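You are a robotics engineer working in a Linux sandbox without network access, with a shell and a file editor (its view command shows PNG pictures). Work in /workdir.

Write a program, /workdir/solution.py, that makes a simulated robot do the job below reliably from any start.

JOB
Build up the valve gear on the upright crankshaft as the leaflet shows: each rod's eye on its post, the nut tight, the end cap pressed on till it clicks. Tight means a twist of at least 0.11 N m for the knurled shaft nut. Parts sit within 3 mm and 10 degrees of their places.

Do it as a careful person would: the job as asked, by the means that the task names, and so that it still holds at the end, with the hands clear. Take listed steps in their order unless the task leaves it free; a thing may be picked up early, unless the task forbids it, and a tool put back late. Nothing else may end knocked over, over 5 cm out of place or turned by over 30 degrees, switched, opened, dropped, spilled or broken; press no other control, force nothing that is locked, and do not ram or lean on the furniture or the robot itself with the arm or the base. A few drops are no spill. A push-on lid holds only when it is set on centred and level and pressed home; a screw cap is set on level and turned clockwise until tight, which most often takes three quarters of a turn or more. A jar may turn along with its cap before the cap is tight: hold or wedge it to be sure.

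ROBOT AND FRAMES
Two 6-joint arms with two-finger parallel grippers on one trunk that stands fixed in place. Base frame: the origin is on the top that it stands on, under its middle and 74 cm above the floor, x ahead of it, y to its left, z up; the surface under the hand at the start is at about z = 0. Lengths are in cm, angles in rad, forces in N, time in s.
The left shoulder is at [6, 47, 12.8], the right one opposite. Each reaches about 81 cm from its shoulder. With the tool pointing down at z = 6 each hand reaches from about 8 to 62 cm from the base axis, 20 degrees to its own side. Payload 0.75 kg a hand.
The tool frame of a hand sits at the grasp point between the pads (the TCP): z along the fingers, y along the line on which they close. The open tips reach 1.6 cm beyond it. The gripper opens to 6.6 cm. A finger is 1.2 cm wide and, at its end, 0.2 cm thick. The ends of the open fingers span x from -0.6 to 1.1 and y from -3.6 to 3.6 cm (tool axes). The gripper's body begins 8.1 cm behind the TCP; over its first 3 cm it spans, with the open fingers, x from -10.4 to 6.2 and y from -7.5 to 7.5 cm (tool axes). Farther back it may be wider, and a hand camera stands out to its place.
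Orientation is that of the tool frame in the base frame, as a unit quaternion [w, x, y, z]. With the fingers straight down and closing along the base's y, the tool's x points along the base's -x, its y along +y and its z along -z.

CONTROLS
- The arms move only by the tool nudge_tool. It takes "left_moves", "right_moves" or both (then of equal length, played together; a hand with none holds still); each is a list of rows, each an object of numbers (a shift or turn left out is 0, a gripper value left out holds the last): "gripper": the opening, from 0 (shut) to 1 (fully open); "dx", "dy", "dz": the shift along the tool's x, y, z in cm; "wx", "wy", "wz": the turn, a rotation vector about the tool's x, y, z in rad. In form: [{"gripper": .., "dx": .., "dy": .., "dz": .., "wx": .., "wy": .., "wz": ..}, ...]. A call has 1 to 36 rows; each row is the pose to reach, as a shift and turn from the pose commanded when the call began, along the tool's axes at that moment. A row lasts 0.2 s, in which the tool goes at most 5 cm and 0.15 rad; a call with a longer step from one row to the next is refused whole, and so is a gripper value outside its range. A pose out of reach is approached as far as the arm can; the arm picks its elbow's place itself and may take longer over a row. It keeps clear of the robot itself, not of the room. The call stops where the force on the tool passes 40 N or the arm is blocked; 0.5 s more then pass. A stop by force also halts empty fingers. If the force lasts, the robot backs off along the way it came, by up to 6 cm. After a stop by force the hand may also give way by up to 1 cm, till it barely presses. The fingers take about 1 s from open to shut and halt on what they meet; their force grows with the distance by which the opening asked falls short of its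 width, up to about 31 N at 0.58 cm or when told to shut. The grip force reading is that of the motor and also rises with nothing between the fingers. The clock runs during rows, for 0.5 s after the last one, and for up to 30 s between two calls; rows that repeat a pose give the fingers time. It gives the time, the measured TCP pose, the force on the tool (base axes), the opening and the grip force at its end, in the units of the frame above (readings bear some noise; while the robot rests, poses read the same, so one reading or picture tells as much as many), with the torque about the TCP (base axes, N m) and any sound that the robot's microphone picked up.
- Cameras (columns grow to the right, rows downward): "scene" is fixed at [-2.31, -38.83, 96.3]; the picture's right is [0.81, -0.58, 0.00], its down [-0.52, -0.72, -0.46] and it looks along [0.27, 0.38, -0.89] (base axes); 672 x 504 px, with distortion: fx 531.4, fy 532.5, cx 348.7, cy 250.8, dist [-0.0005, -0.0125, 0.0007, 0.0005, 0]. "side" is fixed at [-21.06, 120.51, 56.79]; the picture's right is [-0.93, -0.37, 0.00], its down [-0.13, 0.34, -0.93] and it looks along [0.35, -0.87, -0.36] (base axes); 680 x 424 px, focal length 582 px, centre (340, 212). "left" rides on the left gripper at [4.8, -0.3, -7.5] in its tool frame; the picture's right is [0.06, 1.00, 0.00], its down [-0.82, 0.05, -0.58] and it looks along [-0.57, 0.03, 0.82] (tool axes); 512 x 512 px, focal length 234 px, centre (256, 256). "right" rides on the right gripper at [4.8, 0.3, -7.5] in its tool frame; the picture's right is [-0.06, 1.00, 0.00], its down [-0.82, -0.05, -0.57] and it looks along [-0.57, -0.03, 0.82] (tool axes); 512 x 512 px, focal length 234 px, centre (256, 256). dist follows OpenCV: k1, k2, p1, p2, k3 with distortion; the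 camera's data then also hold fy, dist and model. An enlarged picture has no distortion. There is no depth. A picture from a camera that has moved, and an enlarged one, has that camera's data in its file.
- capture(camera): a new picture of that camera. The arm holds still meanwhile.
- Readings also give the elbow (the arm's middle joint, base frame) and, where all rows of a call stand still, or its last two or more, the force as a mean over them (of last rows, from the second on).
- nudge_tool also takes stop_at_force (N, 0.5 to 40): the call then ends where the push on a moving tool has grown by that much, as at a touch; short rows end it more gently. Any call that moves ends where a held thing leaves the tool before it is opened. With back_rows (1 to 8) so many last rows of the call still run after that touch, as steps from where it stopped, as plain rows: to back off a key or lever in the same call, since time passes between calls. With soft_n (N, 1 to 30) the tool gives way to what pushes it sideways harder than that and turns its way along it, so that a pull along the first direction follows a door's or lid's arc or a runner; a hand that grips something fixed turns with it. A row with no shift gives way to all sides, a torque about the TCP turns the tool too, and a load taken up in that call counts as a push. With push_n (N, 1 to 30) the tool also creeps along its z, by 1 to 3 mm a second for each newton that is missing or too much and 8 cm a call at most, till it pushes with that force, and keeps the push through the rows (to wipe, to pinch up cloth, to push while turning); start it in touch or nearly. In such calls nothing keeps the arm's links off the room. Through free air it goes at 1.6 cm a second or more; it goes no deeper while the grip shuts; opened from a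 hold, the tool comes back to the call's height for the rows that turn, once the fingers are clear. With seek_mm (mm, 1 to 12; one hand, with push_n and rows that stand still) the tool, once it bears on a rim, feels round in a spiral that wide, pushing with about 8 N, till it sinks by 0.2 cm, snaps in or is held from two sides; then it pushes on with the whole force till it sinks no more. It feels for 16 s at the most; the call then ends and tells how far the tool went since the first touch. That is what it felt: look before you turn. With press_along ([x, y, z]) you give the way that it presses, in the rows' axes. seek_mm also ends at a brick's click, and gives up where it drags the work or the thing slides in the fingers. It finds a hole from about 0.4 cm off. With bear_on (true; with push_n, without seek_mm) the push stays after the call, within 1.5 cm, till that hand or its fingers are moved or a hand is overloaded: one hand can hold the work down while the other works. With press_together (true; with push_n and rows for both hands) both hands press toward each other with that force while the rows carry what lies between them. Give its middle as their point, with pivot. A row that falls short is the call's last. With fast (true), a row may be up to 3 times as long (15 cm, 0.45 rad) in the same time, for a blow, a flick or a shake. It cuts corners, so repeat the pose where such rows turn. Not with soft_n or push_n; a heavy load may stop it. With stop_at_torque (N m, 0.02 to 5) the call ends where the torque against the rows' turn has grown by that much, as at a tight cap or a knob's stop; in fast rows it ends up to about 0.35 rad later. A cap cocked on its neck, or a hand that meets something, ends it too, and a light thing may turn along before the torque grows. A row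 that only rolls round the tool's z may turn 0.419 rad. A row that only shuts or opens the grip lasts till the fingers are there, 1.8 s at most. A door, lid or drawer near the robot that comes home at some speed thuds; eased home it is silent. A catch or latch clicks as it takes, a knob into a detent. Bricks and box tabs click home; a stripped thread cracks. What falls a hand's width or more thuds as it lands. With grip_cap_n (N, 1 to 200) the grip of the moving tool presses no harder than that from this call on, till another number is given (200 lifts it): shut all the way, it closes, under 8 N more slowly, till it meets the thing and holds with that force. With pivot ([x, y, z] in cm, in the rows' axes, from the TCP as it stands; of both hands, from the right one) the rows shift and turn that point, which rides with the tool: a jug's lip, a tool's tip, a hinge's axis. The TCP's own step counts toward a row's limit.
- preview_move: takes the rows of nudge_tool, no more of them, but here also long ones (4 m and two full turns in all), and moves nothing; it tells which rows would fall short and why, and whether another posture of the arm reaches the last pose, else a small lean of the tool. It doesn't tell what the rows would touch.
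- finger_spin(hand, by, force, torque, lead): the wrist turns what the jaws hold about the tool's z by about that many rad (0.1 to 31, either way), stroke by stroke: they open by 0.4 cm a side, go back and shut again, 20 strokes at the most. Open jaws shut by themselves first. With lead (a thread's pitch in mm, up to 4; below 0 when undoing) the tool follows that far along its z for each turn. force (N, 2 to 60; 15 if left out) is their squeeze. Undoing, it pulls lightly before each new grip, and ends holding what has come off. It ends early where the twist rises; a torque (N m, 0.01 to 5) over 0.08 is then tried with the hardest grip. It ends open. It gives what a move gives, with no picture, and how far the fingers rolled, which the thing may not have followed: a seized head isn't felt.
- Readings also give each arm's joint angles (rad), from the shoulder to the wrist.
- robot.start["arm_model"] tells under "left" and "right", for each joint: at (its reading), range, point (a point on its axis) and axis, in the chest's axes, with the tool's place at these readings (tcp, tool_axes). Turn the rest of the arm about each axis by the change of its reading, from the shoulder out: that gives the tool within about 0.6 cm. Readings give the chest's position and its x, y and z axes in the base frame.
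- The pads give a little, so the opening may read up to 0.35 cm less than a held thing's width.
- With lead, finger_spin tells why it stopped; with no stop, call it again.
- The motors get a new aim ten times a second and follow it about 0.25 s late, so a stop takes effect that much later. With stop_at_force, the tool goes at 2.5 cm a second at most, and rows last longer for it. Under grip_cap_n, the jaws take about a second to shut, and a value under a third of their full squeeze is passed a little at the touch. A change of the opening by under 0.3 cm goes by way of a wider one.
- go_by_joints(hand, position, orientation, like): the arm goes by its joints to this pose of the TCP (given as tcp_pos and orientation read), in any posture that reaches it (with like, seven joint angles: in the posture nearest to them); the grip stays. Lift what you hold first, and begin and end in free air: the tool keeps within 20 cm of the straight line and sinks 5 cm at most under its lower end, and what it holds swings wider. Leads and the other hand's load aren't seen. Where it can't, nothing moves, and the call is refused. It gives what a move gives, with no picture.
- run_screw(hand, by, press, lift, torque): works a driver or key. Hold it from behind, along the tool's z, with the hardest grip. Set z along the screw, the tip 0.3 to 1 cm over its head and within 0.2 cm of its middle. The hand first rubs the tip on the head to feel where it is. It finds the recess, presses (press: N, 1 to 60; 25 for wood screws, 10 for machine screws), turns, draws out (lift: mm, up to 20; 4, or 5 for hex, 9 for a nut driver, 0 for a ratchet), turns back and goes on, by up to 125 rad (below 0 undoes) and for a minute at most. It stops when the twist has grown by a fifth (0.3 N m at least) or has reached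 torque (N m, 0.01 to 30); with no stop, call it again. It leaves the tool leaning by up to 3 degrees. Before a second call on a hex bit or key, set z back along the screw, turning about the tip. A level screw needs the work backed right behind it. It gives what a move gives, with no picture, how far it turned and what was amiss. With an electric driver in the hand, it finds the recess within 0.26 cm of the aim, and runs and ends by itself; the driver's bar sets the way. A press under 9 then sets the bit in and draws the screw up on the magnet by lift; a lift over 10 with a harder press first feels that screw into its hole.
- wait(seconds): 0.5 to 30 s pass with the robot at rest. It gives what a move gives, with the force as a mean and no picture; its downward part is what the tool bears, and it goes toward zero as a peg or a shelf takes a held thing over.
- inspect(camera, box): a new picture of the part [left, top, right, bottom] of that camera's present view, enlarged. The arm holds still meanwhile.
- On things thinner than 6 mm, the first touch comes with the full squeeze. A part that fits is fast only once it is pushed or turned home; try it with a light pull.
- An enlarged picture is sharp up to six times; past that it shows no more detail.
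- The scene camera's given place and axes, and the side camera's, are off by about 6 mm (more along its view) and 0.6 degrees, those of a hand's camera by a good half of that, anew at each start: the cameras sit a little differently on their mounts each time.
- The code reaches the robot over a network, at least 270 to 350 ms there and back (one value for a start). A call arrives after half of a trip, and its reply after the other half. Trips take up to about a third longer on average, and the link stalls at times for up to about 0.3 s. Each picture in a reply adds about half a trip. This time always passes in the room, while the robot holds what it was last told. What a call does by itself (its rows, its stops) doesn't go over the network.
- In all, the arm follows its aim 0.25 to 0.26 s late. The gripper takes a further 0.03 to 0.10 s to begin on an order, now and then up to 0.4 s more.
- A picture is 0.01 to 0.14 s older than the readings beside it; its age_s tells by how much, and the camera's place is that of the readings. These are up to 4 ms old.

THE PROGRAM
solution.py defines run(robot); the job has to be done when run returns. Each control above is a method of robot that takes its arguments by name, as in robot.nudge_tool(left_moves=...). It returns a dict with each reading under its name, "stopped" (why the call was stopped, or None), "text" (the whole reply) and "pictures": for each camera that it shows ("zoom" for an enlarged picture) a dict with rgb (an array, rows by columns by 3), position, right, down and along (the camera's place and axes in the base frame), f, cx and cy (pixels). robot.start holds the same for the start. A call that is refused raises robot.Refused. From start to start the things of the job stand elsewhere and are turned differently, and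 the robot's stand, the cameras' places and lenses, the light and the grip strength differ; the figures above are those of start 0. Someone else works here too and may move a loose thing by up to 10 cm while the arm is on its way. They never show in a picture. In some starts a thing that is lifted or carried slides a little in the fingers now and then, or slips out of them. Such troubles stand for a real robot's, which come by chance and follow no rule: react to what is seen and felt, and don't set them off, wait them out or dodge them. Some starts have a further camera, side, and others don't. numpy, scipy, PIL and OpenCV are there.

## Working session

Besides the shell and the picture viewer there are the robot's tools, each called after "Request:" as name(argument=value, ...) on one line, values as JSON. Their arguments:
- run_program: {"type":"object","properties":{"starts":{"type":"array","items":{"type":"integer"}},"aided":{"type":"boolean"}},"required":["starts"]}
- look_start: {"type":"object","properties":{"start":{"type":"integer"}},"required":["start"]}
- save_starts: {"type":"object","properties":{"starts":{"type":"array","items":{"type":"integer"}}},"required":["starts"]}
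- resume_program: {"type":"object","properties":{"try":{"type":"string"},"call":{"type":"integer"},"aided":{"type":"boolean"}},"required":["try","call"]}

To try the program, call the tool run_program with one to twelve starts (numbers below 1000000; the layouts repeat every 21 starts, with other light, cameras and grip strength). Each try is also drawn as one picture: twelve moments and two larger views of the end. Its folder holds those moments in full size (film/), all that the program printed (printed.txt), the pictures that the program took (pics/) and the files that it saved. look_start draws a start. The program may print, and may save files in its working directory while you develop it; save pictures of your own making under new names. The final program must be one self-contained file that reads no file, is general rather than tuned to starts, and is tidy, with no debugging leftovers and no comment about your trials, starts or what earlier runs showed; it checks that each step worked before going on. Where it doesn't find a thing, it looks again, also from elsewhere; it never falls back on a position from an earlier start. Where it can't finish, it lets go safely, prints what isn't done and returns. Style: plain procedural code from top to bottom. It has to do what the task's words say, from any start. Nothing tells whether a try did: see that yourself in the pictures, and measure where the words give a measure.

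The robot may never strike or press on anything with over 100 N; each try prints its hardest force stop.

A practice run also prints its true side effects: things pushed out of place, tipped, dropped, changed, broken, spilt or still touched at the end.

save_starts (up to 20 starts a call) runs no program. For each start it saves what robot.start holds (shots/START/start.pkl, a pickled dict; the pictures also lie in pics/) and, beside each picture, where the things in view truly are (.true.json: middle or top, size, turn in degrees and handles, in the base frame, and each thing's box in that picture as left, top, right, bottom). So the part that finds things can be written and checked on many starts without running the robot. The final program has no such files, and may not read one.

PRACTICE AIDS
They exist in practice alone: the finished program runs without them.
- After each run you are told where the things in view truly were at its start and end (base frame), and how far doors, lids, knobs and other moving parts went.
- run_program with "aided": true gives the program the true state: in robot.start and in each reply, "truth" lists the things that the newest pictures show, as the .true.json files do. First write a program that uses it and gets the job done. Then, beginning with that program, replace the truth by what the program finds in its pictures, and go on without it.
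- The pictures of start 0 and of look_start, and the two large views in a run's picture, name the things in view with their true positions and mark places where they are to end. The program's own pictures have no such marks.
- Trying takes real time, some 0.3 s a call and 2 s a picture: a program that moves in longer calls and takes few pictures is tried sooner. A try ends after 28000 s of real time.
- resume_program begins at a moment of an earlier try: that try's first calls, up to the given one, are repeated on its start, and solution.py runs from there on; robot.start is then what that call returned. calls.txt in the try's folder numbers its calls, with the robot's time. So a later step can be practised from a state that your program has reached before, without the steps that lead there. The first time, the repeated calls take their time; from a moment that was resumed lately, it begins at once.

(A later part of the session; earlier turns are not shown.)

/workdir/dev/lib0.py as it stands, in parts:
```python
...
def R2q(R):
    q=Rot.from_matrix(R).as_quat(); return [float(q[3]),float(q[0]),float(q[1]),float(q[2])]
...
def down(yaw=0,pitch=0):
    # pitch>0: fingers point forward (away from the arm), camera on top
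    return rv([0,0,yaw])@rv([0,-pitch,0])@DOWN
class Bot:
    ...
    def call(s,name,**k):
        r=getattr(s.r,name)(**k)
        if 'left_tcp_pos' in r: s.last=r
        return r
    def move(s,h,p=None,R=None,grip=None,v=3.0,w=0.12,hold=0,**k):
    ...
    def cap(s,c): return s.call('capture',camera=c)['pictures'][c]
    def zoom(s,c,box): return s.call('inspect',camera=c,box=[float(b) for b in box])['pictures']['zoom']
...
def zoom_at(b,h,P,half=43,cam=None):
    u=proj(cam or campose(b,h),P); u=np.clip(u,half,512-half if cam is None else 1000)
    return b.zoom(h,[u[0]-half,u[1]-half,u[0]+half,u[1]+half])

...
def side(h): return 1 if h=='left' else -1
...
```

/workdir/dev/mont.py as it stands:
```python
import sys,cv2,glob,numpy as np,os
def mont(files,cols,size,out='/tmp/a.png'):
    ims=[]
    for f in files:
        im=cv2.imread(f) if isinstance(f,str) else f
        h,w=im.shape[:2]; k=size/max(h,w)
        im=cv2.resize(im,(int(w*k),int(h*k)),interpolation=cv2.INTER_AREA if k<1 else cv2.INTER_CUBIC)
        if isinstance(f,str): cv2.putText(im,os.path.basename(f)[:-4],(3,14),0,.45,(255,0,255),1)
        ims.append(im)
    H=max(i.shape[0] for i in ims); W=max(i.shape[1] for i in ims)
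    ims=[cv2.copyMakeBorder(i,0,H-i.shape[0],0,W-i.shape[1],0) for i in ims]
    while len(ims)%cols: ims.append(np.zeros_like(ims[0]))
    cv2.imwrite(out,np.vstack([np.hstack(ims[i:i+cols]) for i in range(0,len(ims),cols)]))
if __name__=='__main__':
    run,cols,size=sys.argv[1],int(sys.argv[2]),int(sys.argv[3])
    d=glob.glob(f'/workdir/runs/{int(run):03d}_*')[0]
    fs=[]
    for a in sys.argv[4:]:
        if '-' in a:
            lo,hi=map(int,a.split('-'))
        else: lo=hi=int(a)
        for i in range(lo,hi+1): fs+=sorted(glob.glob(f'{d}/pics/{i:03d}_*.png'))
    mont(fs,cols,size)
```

```bash
cd /workdir; grep -E "begin|wall" runs/00[6-9]*/printed.txt; cat runs/006*/printed.txt | cut -c1-200
```

```text
runs/006_start0/printed.txt:begin 1798018845.7486856
runs/006_start0/printed.txt:wall 78.81363725662231
runs/006_start0/printed.txt:wall 95.97835636138916
runs/006_start1/printed.txt:begin 1798018851.5455596
runs/006_start1/printed.txt:wall 73.4446771144867
runs/006_start1/printed.txt:wall 73.44468331336975
runs/006_start11/printed.txt:begin 1798018851.0916653
runs/006_start11/printed.txt:wall 78.40887212753296
runs/006_start11/printed.txt:wall 78.40887784957886
runs/006_start6/printed.txt:begin 1798018847.6168406
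runs/006_start6/printed.txt:wall 73.52179741859436
runs/006_start6/printed.txt:wall 73.52180242538452
begin 1798018845.7486856
time: 1.6
left_tcp_pos: [29.14, 15.31, 22.97]
left_orientation: [-0.013, 0.477, 0.879, 0.006]
left_ft_force: [6.5, -6.6, 3.1]
left_torque: [0.11, 0.19, 0.01]
left_grip_width: 6.6
left_grasp_force: 0.0
goj 1.6 perr [ 0.14 -0.19 -1.03] qerr mrad [-0.2 26.3 -0.   0.3  2.3  5.5] F [6.5, -6.6, 3.1]
wait 4.5 perr [ 0.13 -0.17 -1.02] qerr mrad [ 1.1 24.9  1.5 -2.4  1.2  3.9] F [5.4, -6.4, 2.5]
ax0 0.2 5.5 perr [-0.03 -0.1  -1.05] qerr mrad [ 3.4 19.6  9.5 -2.5 -1.4  1.7] F [1.3, -2.0, -1.5]
ax0 0.2 6.6 perr [-0.07  0.   -1.04] qerr mrad [ 1.8 15.4 14.7 -0.8 -3.3  2.9] F [-1.5, 1.6, -2.8]
ax0 0.2 7.6 perr [-0.17 -0.01 -0.84] qerr mrad [ 4.9 11.3 13.3 -2.5 -1.4  5.9] F [-2.7, 3.3, -4.5]
ax0 0.2 8.8 perr [-0.15  0.04 -0.64] qerr mrad [ 2.8  6.9 12.4 -0.7 -1.4  3.9] F [-4.3, 3.9, -4.3]
ax0 -0.2 9.8 perr [ 0.1   0.07 -0.63] qerr mrad [-2.8 11.3  6.2 -0.7  0.4 -1.6] F [0.7, 0.0, 0.6]
ax0 -0.2 10.9 perr [ 0.14  0.   -0.69] qerr mrad [-1.6 14.6  3.9 -2.4  0.2 -3.3] F [2.6, -4.3, 3.4]
ax0 -0.2 11.9 perr [ 0.1  -0.04 -0.87] qerr mrad [-0.6 19.   4.2 -1.6  1.8 -0.5] F [4.7, -5.9, 2.8]
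ax0 -0.2 13.0 perr [ 0.2  -0.04 -1.03] qerr mrad [-2.2 22.7  4.8 -2.5  0.2 -2.2] F [5.5, -6.4, 2.5]
ax0 -0.2 14.1 perr [ 0.24 -0.02 -1.17] qerr mrad [-3.4 25.9  5.4 -2.5  0.8 -3.3] F [6.4, -7.4, 3.1]
ax0 -0.2 15.1 perr [ 0.21 -0.06 -1.17] qerr mrad [-2.3 26.4  4.9 -2.4  0.9 -2.2] F [5.1, -7.5, 3.1]
ax0 -0.2 16.2 perr [ 0.21  0.   -1.14] qerr mrad [-3.3 24.7  6.2 -2.3  1.3 -3.2] F [6.1, -7.2, 3.3]
ax0 -0.2 17.3 perr [ 0.21 -0.11 -1.04] qerr mrad [-1.8 24.8  2.7 -2.   0.2 -0.7] F [5.4, -6.8, 1.5]
ax1 0.2 18.4 perr [ 0.14 -0.19 -0.97] qerr mrad [ 0.9 25.8 -0.7 -2.   2.6  2. ] F [5.4, -7.1, 3.4]
ax1 0.2 19.4 perr [ 0.04 -0.22 -1.01] qerr mrad [ 3.1 25.8  0.8 -1.2  2.9  4.2] F [5.8, -6.9, 2.8]
ax1 0.2 20.5 perr [ 0.08 -0.2  -1.05] qerr mrad [ 1.6 27.2  0.5 -0.4  3.6  2.7] F [4.9, -7.5, 3.2]
ax1 0.2 21.5 perr [ 0.07 -0.25 -1.1 ] qerr mrad [ 2.6 28.3  0.8 -0.5  2.2  3.7] F [5.5, -7.5, 2.4]
ax1 -0.2 22.6 perr [ 0.1  -0.03 -1.11] qerr mrad [-1.4 22.8  8.2 -0.5  0.3 -0.3] F [2.5, -4.6, 0.2]
ax1 -0.2 23.7 perr [ 0.06  0.14 -1.1 ] qerr mrad [-2.7 16.  16.5 -1.3 -3.  -1.6] F [-0.2, 0.8, -2.1]
ax1 -0.2 24.7 perr [ 0.02  0.13 -0.86] qerr mrad [-2.3 10.8 15.  -0.3 -3.4 -1.1] F [-1.9, 3.9, -2.7]
ax1 -0.2 25.7 perr [ 0.05  0.26 -0.75] qerr mrad [-4.9  4.8 19.  -0.2 -5.9 -3.7] F [-3.1, 5.3, -3.3]
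ax1 -0.2 26.7 perr [-0.    0.24 -0.55] qerr mrad [-3.5  1.5 16.5 -0.1 -4.6 -2.4] F [-4.1, 6.0, -4.9]
ax1 -0.2 27.9 perr [-0.01  0.27 -0.56] qerr mrad [-3.8  0.4 18.3 -0.1 -5.2 -2.6] F [-2.9, 5.5, -3.7]
ax1 -0.2 28.9 perr [-0.02  0.19 -0.64] qerr mrad [-1.9  4.1 16.1 -0.9 -4.1 -0.8] F [-3.0, 6.0, -3.7]
ax1 -0.2 29.9 perr [-0.06  0.22 -0.62] qerr mrad [-2.   0.6 20.   0.  -7.2 -0.8] F [-4.2, 5.7, -4.2]
ax2 0.2 31.0 perr [-0.03  0.18 -0.68] qerr mrad [-2.   2.1 20.   0.  -8.7 -0.9] F [-4.2, 5.7, -3.8]
ax2 0.2 32.1 perr [-0.03  0.16 -0.65] qerr mrad [-1.7  2.6 18.4  0.1 -7.6 -0.6] F [-4.7, 5.6, -4.1]
ax2 0.2 33.1 perr [-0.04  0.22 -0.7 ] qerr mrad [-1.9  2.3 20.5 -0.8 -6.7 -0.8] F [-3.7, 5.5, -4.8]
ax2 0.2 34.2 perr [-0.07  0.21 -0.75] qerr mrad [-1.6  2.9 21.4  0.1 -6.4 -0.5] F [-3.4, 5.8, -4.7]
ax2 -0.2 35.3 perr [-0.07  0.2  -0.54] qerr mrad [-1.   2.6 14.7 -0.8 -1.2  0.1] F [-3.8, 3.2, -2.2]
ax2 -0.2 36.4 perr [-0.04  0.16 -0.34] qerr mrad [-0.6  3.7  6.6 -1.7  4.   0.4] F [0.2, 0.3, 3.0]
ax2 -0.2 37.4 perr [ 0.03  0.07 -0.18] qerr mrad [-0.8  5.  -0.5 -1.8  5.4 -1.5] F [0.1, -0.8, 3.3]
ax2 -0.2 38.4 perr [-0.    0.08 -0.28] qerr mrad [ 0.2  5.8  1.8 -2.6  4.9 -0.6] F [1.0, -1.8, 2.7]
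ax2 -0.2 39.5 perr [-0.01  0.06 -0.33] qerr mrad [ 0.2  7.4  1.3 -1.7  5.6 -1.4] F [0.5, -2.2, 4.1]
ax2 -0.2 40.5 perr [-0.    0.08 -0.31] qerr mrad [ 0.6  7.8  0.2 -3.5  7.2 -1.1] F [1.5, -3.0, 3.4]
ax2 -0.2 41.6 perr [ 0.04  0.01 -0.23] qerr mrad [ 0.3  8.9 -3.9 -2.6  7.6  1.4] F [0.7, -1.2, 3.8]
ax2 -0.2 42.6 perr [ 0.05  0.05 -0.3 ] qerr mrad [-0.9  9.1 -1.9 -1.7  7.1  0.2] F [0.9, -2.4, 3.1]
dither 0.03 12 1 46.0 perr [ 0.02  0.02 -0.71] qerr mrad [ 0.2 12.1  7.9 -1.7 -1.2 -1.5] F [-2.4, 2.7, -2.4]
back 48.1 perr [ 0.06 -0.02 -0.36] qerr mrad [-1.  13.7 -5.9  0.  10.1 -7. ] F [1.3, -1.9, 3.5]
dither 0.03 12 2 53.9 perr [ 0.07  0.07 -0.8 ] qerr mrad [-3.4 13.4  9.2  1.8 -1.1 -4.9] F [2.4, -2.5, 1.5]
back 56.2 perr [ 0.1   0.03 -0.55] qerr mrad [-3.  14.1 -0.1  0.9  5.6 -6.3] F [2.4, -4.1, 3.3]
dither 0.02 8 2 60.5 perr [ 0.01  0.02 -0.96] qerr mrad [-0.1 16.1 11.1 -0.8 -2.1  1. ] F [1.9, -4.3, 1.0]
back 62.7 perr [ 0.02 -0.07 -0.61] qerr mrad [ 1.4 14.7  1.1 -1.7  3.  -0.2] F [2.6, -3.8, 2.7]
wall 78.81363725662231
 t 69.2 left p [24.19 17.9  25.16] err [ 0.19 -0.1  -0.84] [1.26 0.8  0.  ] F [1.7, -3.5, -0.2] T [-0.16, -0.11, 0.0] w 2.61 0.1 q [1.012, -0.033, 0.0, 1.534, 0.0, 1.669, 1.011]
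 t 69.2 right p [ 24.67 -11.33  27.94] err [ 0.67  0.67 -2.06] [-8.07  9.09 -2.82] F [-0.8, -2.2, -2.8] T [0.12, -0.02, -0.08] w 6.6 0.0 q [0.813, -0.229, 0.0, 1.862, 0.703, 1.009, -0.862]
 t 73.8 left p [24.14 17.91 25.17] err [ 0.14 -0.09 -0.83] [1.22 0.57 0.28] F [3.4, -4.7, 2.8] T [0.14, 0.17, -0.01] w 2.61 0.1 q [1.014, -0.037, 0.0, 1.536, -0.002, 1.667, -0.553]
 t 73.8 right p [ 24.68 -11.3   28.04] err [ 0.68  0.7  -1.96] [-7.97  8.99 -2.79] F [-0.1, -1.0, -1.8] T [0.13, -0.01, -0.05] w 6.6 0.1 q [0.813, -0.229, 0.0, 1.861, 0.703, 1.011, -0.862]
wall 95.97835636138916
begin 1798018851.5455596
time: 1.6
left_tcp_pos: [29.27, 10.28, 22.65]
left_orientation: [-0.015, 0.476, 0.879, 0.008]
left_ft_force: [7.1, -10.9, 4.8]
left_torque: [0.2, 0.13, 0.0]
left_grip_width: 6.59
left_grasp_force: 0.0
goj 1.6 perr [ 0.27 -0.22 -1.35] qerr mrad [-2.9 33.4 -3.3  0.7  3.9  4.6] F [7.1, -10.9, 4.8]
wait 4.4 perr [ 0.23 -0.16 -1.35] qerr mrad [-2.8 30.6  0.9  0.6  2.5  2.9] F [5.6, -9.4, 2.6]
ax0 0.2 5.4 perr [ 0.02 -0.15 -1.34] qerr mrad [ 1.2 26.   7.2  0.6  0.7  4.2] F [3.9, -5.2, 1.2]
ax0 0.2 6.4 perr [-0.14 -0.09 -1.31] qerr mrad [ 4.  19.4 15.8 -0.4 -3.   5.1] F [0.7, -0.4, -2.7]
ax0 0.2 7.4 perr [-0.2  -0.11 -1.18] qerr mrad [ 5.6 15.8 16.6 -0.7 -4.7  6.6] F [-3.5, 4.4, -5.0]
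ax0 0.2 8.4 perr [-0.16 -0.06 -0.99] qerr mrad [ 4.3 12.2 15.4 -1.  -4.4  5.3] F [-4.0, 6.2, -4.7]
ax0 -0.2 9.5 perr [ 0.04 -0.05 -0.98] qerr mrad [ 0.3 16.2  9.3 -1.  -2.2  1.3] F [-1.4, 1.8, -1.8]
ax0 -0.2 10.5 perr [ 0.23 -0.06 -0.97] qerr mrad [-4.1 19.8  3.6  0.8 -1.1 -1.1] F [4.1, -5.6, 4.0]
ax0 -0.2 11.5 perr [ 0.3  -0.1  -1.02] qerr mrad [-4.6 24.5 -1.4  0.1  2.  -1.7] F [5.3, -6.9, 4.5]
ax0 -0.2 12.5 perr [ 0.27 -0.13 -1.19] qerr mrad [-3.8 27.6 -0.2  0.4  2.1 -0.9] F [6.4, -9.0, 4.1]
ax0 -0.2 13.5 perr [ 0.27 -0.17 -1.35] qerr mrad [-2.3 31.2  0.2 -2.   1.9 -1.3] F [6.2, -11.1, 4.5]
ax0 -0.2 14.5 perr [ 0.26 -0.18 -1.27] qerr mrad [-2.1 31.5 -2.9 -1.9  4.6 -1.1] F [7.5, -10.5, 3.2]
ax0 -0.2 15.6 perr [ 0.24 -0.25 -1.26] qerr mrad [-0.9 33.4 -5.9 -1.7  5.7  0. ] F [6.5, -10.1, 3.9]
ax0 -0.2 16.6 perr [ 0.25 -0.21 -1.28] qerr mrad [-1.7 32.2 -3.4 -1.6  4.4 -0.7] F [6.4, -10.3, 4.0]
ax1 0.2 17.6 perr [ 0.13 -0.29 -1.27] qerr mrad [ 1.7 32.4 -3.8 -1.6  4.7  2.7] F [5.7, -10.4, 3.7]
ax1 0.2 18.6 perr [ 0.04 -0.3  -1.28] qerr mrad [ 3.6 30.9 -1.1 -1.6  3.5  4.6] F [6.1, -11.2, 4.1]
ax1 0.2 19.6 perr [-0.   -0.3  -1.25] qerr mrad [ 4.5 30.2 -0.9 -1.7  4.   5.5] F [6.1, -9.9, 4.2]
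ax1 0.2 20.6 perr [-0.03 -0.32 -1.2 ] qerr mrad [ 5.1 28.3  0.2 -1.   2.   5.2] F [6.3, -10.5, 4.4]
ax1 -0.2 21.6 perr [-0.04 -0.1  -1.2 ] qerr mrad [ 2.5 21.1 10.4 -1.  -1.   2.6] F [3.8, -6.3, 2.2]
ax1 -0.2 22.6 perr [-0.03  0.07 -1.15] qerr mrad [ 0.7 14.7 17.8 -2.  -3.7  1.6] F [-2.0, 3.9, -3.8]
ax1 -0.2 23.7 perr [-0.03  0.19 -0.98] qerr mrad [-1.5  7.2 22.7 -0.5 -6.6 -0.4] F [-2.7, 5.4, -4.5]
ax1 -0.2 24.7 perr [-0.02  0.22 -0.64] qerr mrad [-1.5  2.9 17.4 -1.7 -3.2 -0.5] F [-4.7, 8.2, -5.0]
ax1 -0.2 25.7 perr [-0.01  0.21 -0.64] qerr mrad [-1.6  3.3 16.7 -1.6 -3.  -0.6] F [-5.1, 8.3, -5.5]
ax1 -0.2 26.7 perr [ 0.02  0.19 -0.69] qerr mrad [-1.9  4.4 16.9 -1.6 -4.2  0.8] F [-5.0, 8.2, -6.8]
ax1 -0.2 27.7 perr [ 0.02  0.25 -0.67] qerr mrad [-2.7  2.4 19.1 -1.6 -4.4  0.1] F [-4.8, 9.2, -5.8]
ax1 -0.2 28.7 perr [ 0.01  0.17 -0.74] qerr mrad [-1.5  4.5 18.4 -1.5 -5.7  1.2] F [-4.9, 8.5, -5.9]
ax2 0.2 29.8 perr [-0.03  0.21 -0.77] qerr mrad [-1.2  2.  23.  -1.5 -7.9  1.5] F [-3.6, 7.8, -4.4]
ax2 0.2 30.8 perr [ 0.02  0.1  -0.76] qerr mrad [-0.9  6.6 16.1 -1.5 -5.5  1.8] F [-4.6, 7.3, -5.3]
ax2 0.2 31.9 perr [ 0.01  0.14 -0.81] qerr mrad [-1.6  5.9 18.7 -0.5 -5.8  1.2] F [-5.0, 7.6, -5.0]
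ax2 0.2 33.0 perr [-0.02  0.14 -0.84] qerr mrad [-0.6  3.6 23.1 -1.5 -9.6  2.1] F [-5.3, 7.5, -5.4]
ax2 -0.2 34.0 perr [ 0.02  0.1  -0.51] qerr mrad [-1.7  6.9  7.2  0.2  2.1  1.3] F [-0.5, 0.3, 0.9]
ax2 -0.2 35.0 perr [ 0.09 -0.   -0.4 ] qerr mrad [-1.   9.6 -0.6 -1.8  3.6  1.7] F [2.5, -3.8, 3.6]
ax2 -0.2 36.0 perr [ 0.08 -0.01 -0.42] qerr mrad [-0.6  9.7 -0.1 -1.8  3.   2. ] F [1.9, -3.1, 3.4]
ax2 -0.2 37.0 perr [ 0.08 -0.01 -0.38] qerr mrad [-0.6 10.  -1.8 -1.8  4.5  2. ] F [2.3, -3.5, 4.3]
ax2 -0.2 38.0 perr [ 0.1  -0.02 -0.38] qerr mrad [-1.4 12.1 -4.9 -0.8  7.2  1.4] F [2.7, -3.5, 3.6]
ax2 -0.2 39.1 perr [ 0.09  0.01 -0.45] qerr mrad [-0.8 11.5 -1.6 -2.5  5.5  1.9] F [2.6, -4.5, 3.6]
ax2 -0.2 40.1 perr [ 0.09 -0.02 -0.48] qerr mrad [-0.4 12.4 -2.  -2.5  5.   2.2] F [2.6, -4.8, 3.9]
ax2 -0.2 41.1 perr [ 0.11 -0.05 -0.56] qerr mrad [-0.4 13.6 -1.1 -2.5  2.9  2.2] F [3.0, -4.3, 4.9]
dither 0.03 12 1 44.5 perr [ 0.11 -0.05 -0.78] qerr mrad [-1.4 15.6  3.5 -0.5 -0.2 -0.3] F [2.1, -3.0, 1.2]
back 46.5 perr [ 0.08 -0.06 -0.51] qerr mrad [-0.2 14.9 -4.5 -1.5  6.8 -1.9] F [2.1, -3.1, 3.8]
dither 0.03 12 2 52.4 perr [-0.01 -0.02 -0.84] qerr mrad [ 1.3 16.2  4.6 -1.9  3.5 -0.4] F [-0.3, -0.6, -0.4]
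back 54.4 perr [ 0.16  0.01 -0.62] qerr mrad [-3.  15.1 -1.1 -0.6  4.9 -6.4] F [3.4, -5.6, 4.3]
dither 0.02 8 2 58.6 perr [-0.03 -0.04 -1.09] qerr mrad [ 1.  18.4  9.8  0.2 -0.4 -0.6] F [-1.3, 1.7, -3.7]
back 60.6 perr [-0.01 -0.1  -0.77] qerr mrad [ 1.9 17.   1.1 -1.2  3.5 -1.5] F [3.8, -6.7, 3.5]
wall 73.4446771144867
wall 73.44468331336975
begin 1798018851.0916653
time: 1.6
left_tcp_pos: [29.17, 15.36, 22.93]
left_orientation: [-0.014, 0.477, 0.879, 0.005]
left_ft_force: [5.8, -7.8, 3.2]
left_torque: [0.16, 0.13, 0.01]
left_grip_width: 6.6
left_grasp_force: 0.0
goj 1.6 perr [ 0.17 -0.14 -1.07] qerr mrad [-2.9 26.2  1.6  2.9  1.8  2.9] F [5.8, -7.8, 3.2]
wait 4.5 perr [ 0.15 -0.12 -1.06] qerr mrad [-2.3 24.   4.2  2.  -0.3  0.7] F [5.5, -6.5, 2.7]
ax0 0.2 5.6 perr [-0.05 -0.11 -1.06] qerr mrad [ 1.7 19.5  9.9  2.  -1.7  2.9] F [0.6, -2.0, -0.3]
ax0 0.2 6.7 perr [-0.17 -0.05 -1.02] qerr mrad [ 3.3 15.4 14.   1.9 -1.6  4.5] F [-1.2, 1.1, -2.3]
ax0 0.2 7.8 perr [-0.2   0.   -0.93] qerr mrad [ 2.7 11.6 15.9  2.8 -2.4  4. ] F [-3.3, 4.4, -3.8]
ax0 0.2 8.9 perr [-0.17  0.05 -0.76] qerr mrad [ 2.6  7.2 15.9  0.2 -3.5  3.8] F [-3.4, 4.5, -4.0]
ax0 -0.2 9.9 perr [ 0.06  0.06 -0.74] qerr mrad [-2.2 11.9  9.2  0.2 -1.3 -1.1] F [-0.1, 1.6, -3.0]
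ax0 -0.2 11.0 perr [ 0.2   0.02 -0.73] qerr mrad [-4.5 15.9  3.5  0.2  0.3 -3.3] F [1.4, -1.3, 0.4]
ax0 -0.2 12.1 perr [ 0.23 -0.08 -0.74] qerr mrad [-3.6 19.3 -0.6  0.3  1.  -2.5] F [3.9, -3.1, 1.6]
ax0 -0.2 13.3 perr [ 0.21 -0.1  -0.96] qerr mrad [-3.4 23.5  1.4  1.1  1.1 -3.1] F [5.6, -6.8, 3.4]
ax0 -0.2 14.3 perr [ 0.26 -0.14 -1.01] qerr mrad [-4.3 26.8 -1.2  2.   2.2 -4. ] F [6.8, -8.1, 2.8]
ax0 -0.2 15.5 perr [ 0.2  -0.09 -1.09] qerr mrad [-3.5 25.9  2.8  1.2  1.7 -2.3] F [6.0, -7.0, 2.9]
ax0 -0.2 16.6 perr [ 0.23 -0.09 -1.01] qerr mrad [-3.7 25.3  1.   0.5  2.3 -2.6] F [5.9, -7.4, 3.9]
ax0 -0.2 17.7 perr [ 0.26 -0.08 -1.05] qerr mrad [-4.6 25.6  2.1  0.6  1.  -3.4] F [5.5, -7.5, 3.9]
ax1 0.2 18.8 perr [ 0.16 -0.12 -0.99] qerr mrad [-1.9 24.8  1.3  0.6  2.6 -0.7] F [5.7, -8.6, 2.6]
ax1 0.2 19.9 perr [ 0.04 -0.18 -1.06] qerr mrad [ 1.6 24.   4.7  0.6 -0.1  2.7] F [5.2, -7.5, 3.9]
ax1 0.2 21.1 perr [-0.   -0.27 -1.01] qerr mrad [ 3.8 25.8  0.9  0.6  2.   4. ] F [5.6, -8.0, 3.6]
ax1 0.2 22.1 perr [ 0.04 -0.25 -1.06] qerr mrad [ 2.8 26.   2.5  0.4  0.2  3. ] F [6.2, -8.1, 2.7]
ax1 -0.2 23.3 perr [ 0.03 -0.04 -1.06] qerr mrad [-0.3 19.9 10.2  0.4 -1.4 -0. ] F [1.9, -1.7, -1.3]
ax1 -0.2 24.4 perr [ 0.04  0.16 -1.04] qerr mrad [-3.5 14.5 16.4  0.4 -2.2 -3.3] F [0.0, 1.4, -2.1]
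ax1 -0.2 25.6 perr [ 0.06  0.19 -0.79] qerr mrad [-4.9  9.4 14.4  1.5 -2.4 -3.7] F [-3.5, 4.5, -4.4]
ax1 -0.2 26.6 perr [ 0.01  0.28 -0.66] qerr mrad [-5.3  2.9 18.4  1.6 -4.3 -4. ] F [-4.4, 5.9, -4.0]
ax1 -0.2 27.8 perr [-0.05  0.24 -0.62] qerr mrad [-3.4  2.8 17.1  1.7 -3.  -2.2] F [-4.1, 6.0, -2.8]
ax1 -0.2 28.9 perr [-0.    0.27 -0.62] qerr mrad [-4.4  1.7 18.6  0.8 -5.1 -3.2] F [-4.2, 6.9, -4.2]
ax1 -0.2 29.9 perr [-0.06  0.23 -0.6 ] qerr mrad [-2.6  1.6 18.   0.9 -4.4 -1.4] F [-4.2, 6.3, -4.7]
ax1 -0.2 31.0 perr [-0.03  0.26 -0.61] qerr mrad [-3.6  1.3 18.7  0.9 -4.8 -2.4] F [-3.9, 6.6, -3.2]
ax2 0.2 32.1 perr [-0.01  0.22 -0.6 ] qerr mrad [-4.4  2.1 17.4  2.7 -5.2 -3.1] F [-4.4, 6.5, -4.2]
ax2 0.2 33.2 perr [ 0.02  0.17 -0.6 ] qerr mrad [-4.3  4.  14.9  2.7 -4.6 -2.9] F [-4.2, 6.4, -3.4]
ax2 0.2 34.2 perr [-0.02  0.22 -0.69] qerr mrad [-3.7  3.3 18.8  1.8 -5.1 -2.4] F [-3.6, 6.5, -5.3]
ax2 0.2 35.4 perr [-0.    0.17 -0.59] qerr mrad [-2.9  4.  14.6  0.9 -3.4 -1.7] F [-4.1, 6.3, -4.9]
ax2 -0.2 36.5 perr [-0.    0.12 -0.38] qerr mrad [-2.2  6.1  4.8  0.9  4.3 -1. ] F [-0.6, 1.8, 1.6]
ax2 -0.2 37.6 perr [ 0.07  0.06 -0.27] qerr mrad [-3.3  4.6  3.   1.8  0.4 -2. ] F [1.5, -2.2, 3.4]
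ax2 -0.2 38.6 perr [ 0.07  0.04 -0.28] qerr mrad [-3.   5.2  2.6  1.8  0.3 -1.7] F [1.7, -1.9, 2.7]
ax2 -0.2 39.7 perr [ 0.09 -0.01 -0.29] qerr mrad [-2.7  7.1  0.4  1.8  0.5 -1.4] F [1.5, -1.7, 2.3]
ax2 -0.2 40.9 perr [ 0.04  0.04 -0.33] qerr mrad [-2.3  7.7  0.9  1.8  3.9 -3.8] F [1.9, -1.9, 3.5]
ax2 -0.2 42.0 perr [ 0.04  0.02 -0.36] qerr mrad [-2.1  8.3  1.1  1.8  3.1 -3.5] F [1.4, -1.8, 3.4]
ax2 -0.2 43.2 perr [ 0.07 -0.   -0.35] qerr mrad [-2.4  9.6 -0.8  1.8  3.8 -3.9] F [2.0, -2.3, 3.5]
ax2 -0.2 44.2 perr [ 0.1  -0.02 -0.32] qerr mrad [-2.3  9.6 -1.9  0.9  3.  -3.8] F [2.0, -2.0, 3.4]
dither 0.03 12 1 47.8 perr [ 0.01 -0.05 -0.73] qerr mrad [ 0.9 15.1  4.6 -0.8  0.8  2. ] F [1.4, -1.4, 1.1]
back 49.9 perr [ 0.1  -0.03 -0.57] qerr mrad [-1.7 14.6 -0.1  0.   3.4 -3.3] F [2.5, -3.0, 3.5]
dither 0.03 12 2 55.8 perr [ 0.06 -0.11 -0.74] qerr mrad [-0.2 14.1  6.2  1.  -5.1 -1.7] F [3.5, -4.4, 3.5]
back 58.0 perr [ 0.1  -0.04 -0.75] qerr mrad [-2.  12.9  8.2  0.9 -5.9 -5.3] F [3.9, -5.5, 3.2]
dither 0.02 8 2 62.3 perr [ 0.05  0.04 -0.88] qerr mrad [-0.7 15.1  9.7 -1.7 -1.5 -4.1] F [0.1, -0.7, -1.9]
back 64.5 perr [ 0.11  0.03 -0.62] qerr mrad [-2.3 14.9  1.3 -0.9  4.4 -5.7] F [3.8, -4.6, 4.5]
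wall 78.40887212753296
wall 78.40887784957886
begin 1798018847.6168406
time: 1.6
left_tcp_pos: [28.89, 10.75, 23.33]
left_orientation: [-0.01, 0.477, 0.879, 0.005]
left_ft_force: [-4.9, 7.2, -2.9]
left_torque: [0.13, 0.17, 0.03]
left_grip_width: 6.6
left_grasp_force: 0.1
goj 1.6 perr [-0.11  0.25 -0.67] qerr mrad [-1.4  3.9 17.   1.   1.4  4.3] F [-4.9, 7.2, -2.9]
wait 4.4 perr [-0.06  0.2  -0.64] qerr mrad [-1.3  5.3 13.9  0.   1.4  1.6] F [-3.8, 4.9, -2.5]
ax0 0.2 5.5 perr [-0.25  0.18 -0.66] qerr mrad [ 3.1  0.6 21.4 -1.  -3.1  1.4] F [-5.2, 6.3, -3.4]
ax0 0.2 6.5 perr [-0.24  0.03 -0.68] qerr mrad [ 4.8  5.5 14.9 -1.  -1.6  3.1] F [-5.2, 8.0, -4.2]
ax0 0.2 7.6 perr [-0.15  0.   -0.68] qerr mrad [ 3.1  6.2 13.8 -0.3 -3.9  1.4] F [-6.1, 8.0, -5.2]
ax0 0.2 8.6 perr [-0.2  -0.09 -0.68] qerr mrad [ 5.1  8.1 11.1 -0.4 -3.   1.8] F [-5.1, 7.7, -4.3]
ax0 -0.2 9.7 perr [ 0.02 -0.09 -0.67] qerr mrad [ 0.9 12.8  3.8 -0.4 -0.5 -2.5] F [-0.8, 1.2, -0.4]
ax0 -0.2 10.7 perr [ 0.12 -0.15 -0.69] qerr mrad [-0.3 16.8 -1.3 -0.3  0.7 -3.7] F [1.5, -2.7, 1.7]
ax0 -0.2 11.8 perr [ 0.11 -0.13 -0.96] qerr mrad [-0.6 21.7  0.6  0.1  2.7 -3.9] F [4.2, -6.6, 3.8]
ax0 -0.2 12.8 perr [ 0.14 -0.17 -1.08] qerr mrad [-1.2 24.5  0.6  1.1  1.6 -4.4] F [5.2, -8.2, 3.6]
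ax0 -0.2 13.9 perr [ 0.27 -0.15 -1.28] qerr mrad [-2.8 28.7  1.5 -1.3  0.4 -6.3] F [6.8, -9.9, 3.6]
ax0 -0.2 14.9 perr [ 0.23 -0.19 -1.27] qerr mrad [-1.7 29.2  0.5 -1.2  0.9 -5.1] F [7.2, -11.1, 3.6]
ax0 -0.2 16.0 perr [ 0.27 -0.22 -1.24] qerr mrad [-2.2 31.  -3.1 -1.1  2.6 -5.6] F [7.0, -10.2, 4.0]
ax0 -0.2 17.0 perr [ 0.21 -0.15 -1.2 ] qerr mrad [-1.9 27.6  0.6 -0.9  2.3 -5.3] F [7.2, -10.6, 4.4]
ax1 0.2 18.1 perr [ 0.16 -0.25 -1.29] qerr mrad [ 0.3 29.6  0.9 -1.   0.  -3.1] F [6.3, -9.6, 4.2]
ax1 0.2 19.1 perr [ 0.04 -0.26 -1.24] qerr mrad [ 2.8 27.7  2.2 -1.   0.7 -0.6] F [6.0, -10.6, 4.2]
ax1 0.2 20.2 perr [ 0.05 -0.28 -1.19] qerr mrad [ 2.9 28.7 -0.8 -1.   2.6  1.3] F [5.8, -10.2, 3.8]
ax1 0.2 21.2 perr [ 0.16 -0.37 -1.25] qerr mrad [ 1.9 33.5 -5.5 -1.1  2.6  0.3] F [6.9, -9.7, 3.7]
ax1 -0.2 22.3 perr [ 0.16 -0.15 -1.21] qerr mrad [-0.8 26.6  2.9 -1.1  1.1 -2.5] F [5.8, -9.9, 3.8]
ax1 -0.2 23.3 perr [ 0.14  0.04 -1.2 ] qerr mrad [-2.8 20.1 11.7 -1.1 -1.3 -6.2] F [1.7, -2.0, 0.0]
ax1 -0.2 24.4 perr [ 0.06  0.15 -1.06] qerr mrad [-2.4 12.1 18.4 -1.3 -4.5 -5.9] F [-2.5, 3.9, -3.6]
ax1 -0.2 25.4 perr [-0.    0.22 -0.96] qerr mrad [-2.5  6.8 22.5 -0.5 -6.  -5.8] F [-3.6, 6.4, -4.6]
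ax1 -0.2 26.5 perr [ 0.03  0.23 -0.7 ] qerr mrad [-2.1  2.  20.7 -2.7 -7.3 -5.7] F [-4.1, 7.4, -5.0]
ax1 -0.2 27.5 perr [ 0.03  0.31 -0.76] qerr mrad [-3.6  0.4 25.1 -1.7 -8.3 -7.1] F [-4.1, 8.6, -4.6]
ax1 -0.2 28.6 perr [-0.01  0.17 -0.62] qerr mrad [-0.6  3.3 16.1 -2.6 -4.  -4.2] F [-4.4, 8.9, -4.9]
ax1 -0.2 29.6 perr [-0.09  0.24 -0.69] qerr mrad [ 0.1 -0.9 24.6 -2.5 -8.3 -3.5] F [-4.5, 8.2, -5.4]
ax2 0.2 30.7 perr [-0.09  0.2  -0.67] qerr mrad [ 0.6  0.3 22.2 -2.5 -7.  -3. ] F [-4.5, 8.1, -5.2]
ax2 0.2 31.7 perr [-0.08  0.18 -0.74] qerr mrad [ 0.6  0.6 24.  -2.5 -9.3 -3. ] F [-4.9, 9.0, -4.5]
ax2 0.2 32.8 perr [-0.08  0.21 -0.78] qerr mrad [-0.2  0.6 25.5 -1.5 -8.9 -3.7] F [-4.9, 8.1, -5.0]
ax2 0.2 33.8 perr [-0.09  0.16 -0.69] qerr mrad [ 1.1  0.9 22.  -2.5 -7.5 -2.6] F [-4.1, 8.7, -5.6]
ax2 -0.2 34.9 perr [-0.09  0.15 -0.48] qerr mrad [ 1.2  2.5 12.5 -2.5  0.3 -2.5] F [-0.8, 1.0, 0.9]
ax2 -0.2 35.9 perr [-0.02  0.06 -0.38] qerr mrad [ 0.2  3.3  7.9 -1.1 -1.3 -3.3] F [2.0, -2.8, 2.7]
ax2 -0.2 37.0 perr [-0.    0.03 -0.46] qerr mrad [ 0.5  6.6  5.9 -1.8  0.2 -3.1] F [2.0, -3.0, 3.2]
ax2 -0.2 38.1 perr [-0.01  0.03 -0.44] qerr mrad [ 0.7  6.6  5.2 -1.8  0.9 -2.9] F [1.7, -3.9, 3.5]
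ax2 -0.2 39.2 perr [-0.02  0.05 -0.63] qerr mrad [ 0.2  6.4 11.9 -0.8 -3.9 -3.2] F [3.4, -5.1, 4.0]
ax2 -0.2 40.2 perr [-0.    0.03 -0.54] qerr mrad [ 0.   7.9  6.6 -0.8 -0.1 -3.4] F [1.7, -5.1, 3.9]
ax2 -0.2 41.3 perr [ 0.02 -0.   -0.44] qerr mrad [-0.   9.8  0.6 -0.8  4.1 -3.4] F [2.2, -3.2, 3.1]
ax2 -0.2 42.3 perr [ 0.02 -0.05 -0.46] qerr mrad [ 1.  10.1  0.7 -1.8  1.8 -2.5] F [2.0, -2.7, 3.4]
dither 0.03 12 1 45.8 perr [-0.   -0.   -1.01] qerr mrad [ 0.4 16.6  9.8 -0.8 -0.3  1.5] F [3.5, -5.9, 1.8]
back 47.9 perr [ 0.02 -0.11 -0.64] qerr mrad [ 1.1 16.2 -2.2 -0.5  4.8 -0.5] F [2.1, -4.8, 3.9]
dither 0.03 12 2 53.7 perr [ 0.13  0.04 -1.12] qerr mrad [-2.3 19.6  9.1 -1.7  0.1 -4. ] F [3.9, -6.3, 1.9]
back 55.8 perr [-0.03 -0.11 -0.92] qerr mrad [ 1.5 19.1  3.1  0.8  2.9 -4.5] F [4.9, -6.5, 3.9]
dither 0.02 8 2 60.1 perr [-0.09  0.07 -0.98] qerr mrad [ 0.5 11.9 15.7  0.9 -2.5  3.5] F [-0.9, 0.2, -1.7]
back 62.1 perr [ 0.05 -0.03 -0.49] qerr mrad [-1.1 10.5  1.2  0.9  1.7  0.2] F [2.2, -3.8, 4.0]
wall 73.52179741859436
wall 73.52180242538452
```

```bash
cd /workdir; python3 - <<'E'
import sys; sys.path.insert(0,'dev')
from mont import *
fs=sorted(glob.glob('runs/006_start0/pics/*zoom.png'))
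mont(fs+['shots/0/pics/000_side.png'],3,640)
E
```

```text
(no output)
```

View /tmp/a.png

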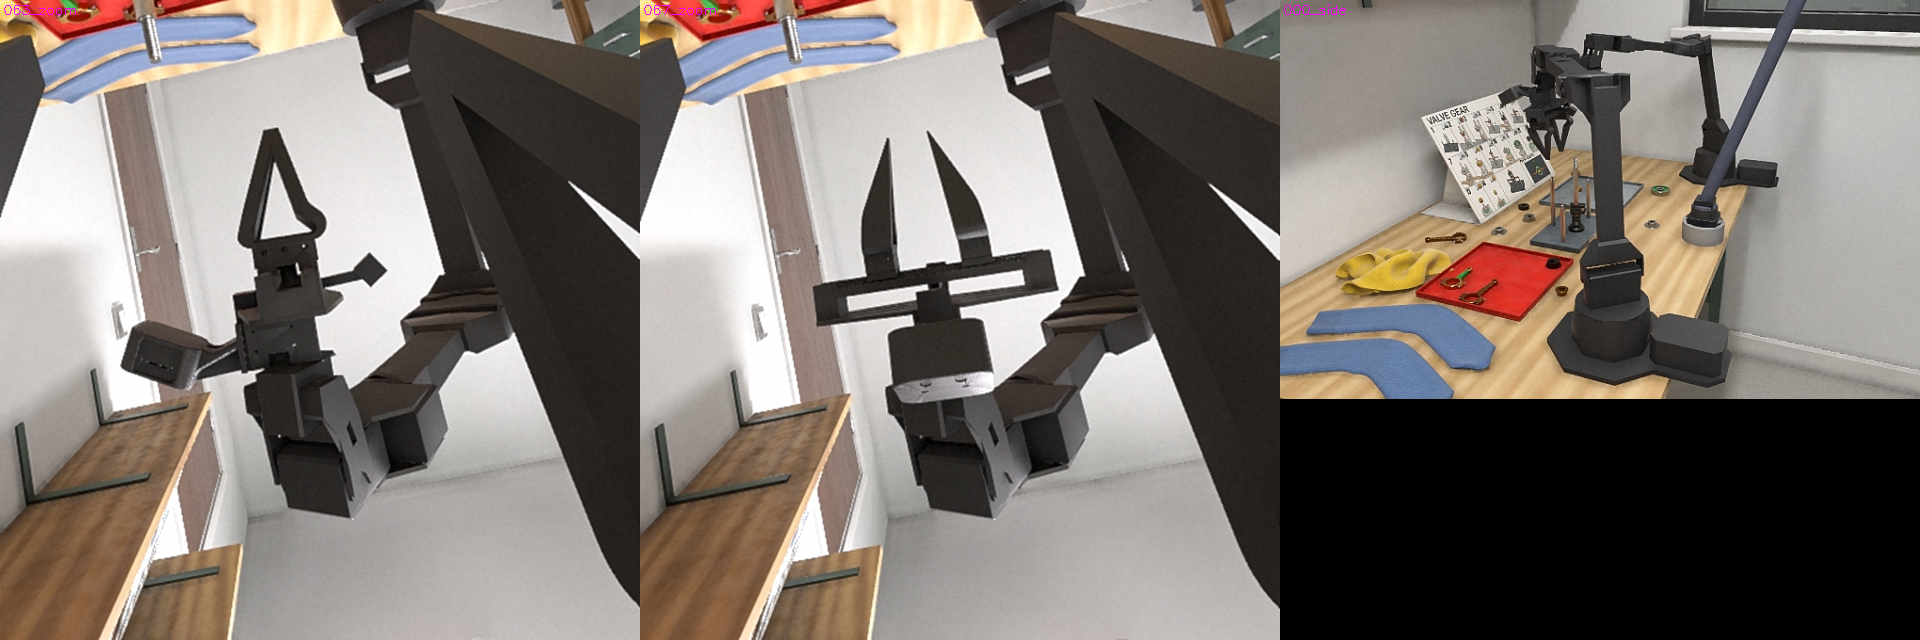

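```bash
cd /workdir; cat > dev/harness.py <<'E'
"""Development only: wraps the robot, logs every call to log.pkl, sends prints to out.txt."""
import sys, pickle, time, traceback, numpy as np
class Spy:
    def __init__(s,robot):
        s._r=robot; s.Refused=robot.Refused; s.start=robot.start; s.log=[]; s.n=0
        s._f=open('log.pkl','wb'); s._put('start',{},robot.start)
    def _put(s,name,k,r):
        d={a:b for a,b in r.items() if a!='pictures'}
        d['pictures']={c:{a:b for a,b in p.items() if a!='rgb'} for c,p in r.get('pictures',{}).items()}
        pickle.dump((s.n,name,k,d),s._f); s._f.flush(); s.n+=1
    def __getattr__(s,name):
        f=getattr(s._r,name)
        def g(**k):
            r=f(**k); s._put(name,k,r); s.latest=r
            return r
        return g
class Stamp:
    def __init__(s,f,spy): s.f=f; s.spy=spy; s.nl=True
    def write(s,t):
        if s.nl and t.strip(): s.f.write(f'[{s.spy.n-1}] ')
        s.f.write(t); s.nl=t.endswith('\n'); s.f.flush()
    def flush(s): pass
def wrap(fn,robot):
    np.set_printoptions(precision=3,suppress=True,linewidth=200)
    spy=Spy(robot); so=sys.stdout; sys.stdout=Stamp(open('out.txt','w'),spy); t0=time.time(); c0=time.process_time()
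    try: fn(spy)
    except BaseException: print(traceback.format_exc()); so.write('CRASH '+traceback.format_exc()[-300:])
    finally: sys.stdout=so
    print('wall %.0f cpu %.0f'%(time.time()-t0,time.process_time()-c0))
def load(d):
    out=[]; f=open(d+'/log.pkl','rb')
    try:
        while True: out.append(pickle.load(f))
    except Exception: pass
    return out
def pics(d):
    import cv2,os
    out=[]; last=None
    for n,name,k,r in load(d):
        if 'left_tcp_pos' in r: last=r
        for c,p in r['pictures'].items():
            f=f'{d}/pics/{n:03d}_{c}.png'
            if not os.path.exists(f): continue
            p=dict(p); p['rgb']=cv2.imread(f)[:,:,::-1].copy(); p['n']=n; p['cam']=k.get('camera',c); p['read']=last; p['truth']=r.get('truth'); p['zoom']=c=='zoom'
            out.append(p)
    return out
E
cat >> dev/lib0.py <<'E'

def goj(b,h,p,R):
    r=b.call('go_by_joints',hand=h,position=[float(x) for x in p],orientation=R2q(R)); b.cmd[h]=(np.array(p,float),R); return r
E
cat > solution.py <<'E'
import sys; sys.path.insert(0,'/workdir/dev')
from lib0 import *
import harness
def main(robot):
    b=Bot(robot)
    S=np.array([t for t in robot.start['truth'] if 'stand' in t['name']][0]['centre'])
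    h='left' if S[1]>0 else 'right'; s=side(h); o='right' if h=='left' else 'left'
    b.move(o,[30,-s*32,27]); b.move(h,[28,S[1]+s*8,25])
    c=np.array([29,S[1],0.])
    goj(b,h,c+[0,s*5,25],down(-s*1.0))
    def shot(zs=()):
        b.cap(h)
        for z,hf in zs: zoom_at(b,h,c+[0,0,z],hf)
    for yaw in (-1.0,-1.57,-2.3,-3.1,-2.3,-1.57,-1.0,0,0.8,1.57,0,-1.0):
        b.move(h,c+[0,s*1,23.5],down(s*yaw),w=0.14); shot(((12,100),))
    for d in ([2,0,0],[0,0,0],[-2,0,0],[0,0,0],[0,2,0],[0,0,0],[0,-2,0],[0,0,0],[0,0,1.5],[0,0,0],[0,0,-5],[0,0,0]):
        b.move(h,c+[0,s*1,23.5]+d); zoom_at(b,h,c+[0,0,12],110)
    b.move(h,c+[0,s*6,25])
    for p,R in (([-8,6*s,22],down(-s*0.5,0.6)),([-3,12*s,20],down(-s*1.3,0.8)),([6,11*s,21],down(-s*1.9,0.6)),([-12,1*s,19],down(-s*0.1,0.5))):
        b.move(h,c+[p[0],p[1],25],R); b.move(h,c+p); shot(((17,50),(9,60),(12,120))); b.move(h,c+[p[0],p[1],25])
def run(robot): harness.wrap(main,robot)
E
```

```text
(no output)
```

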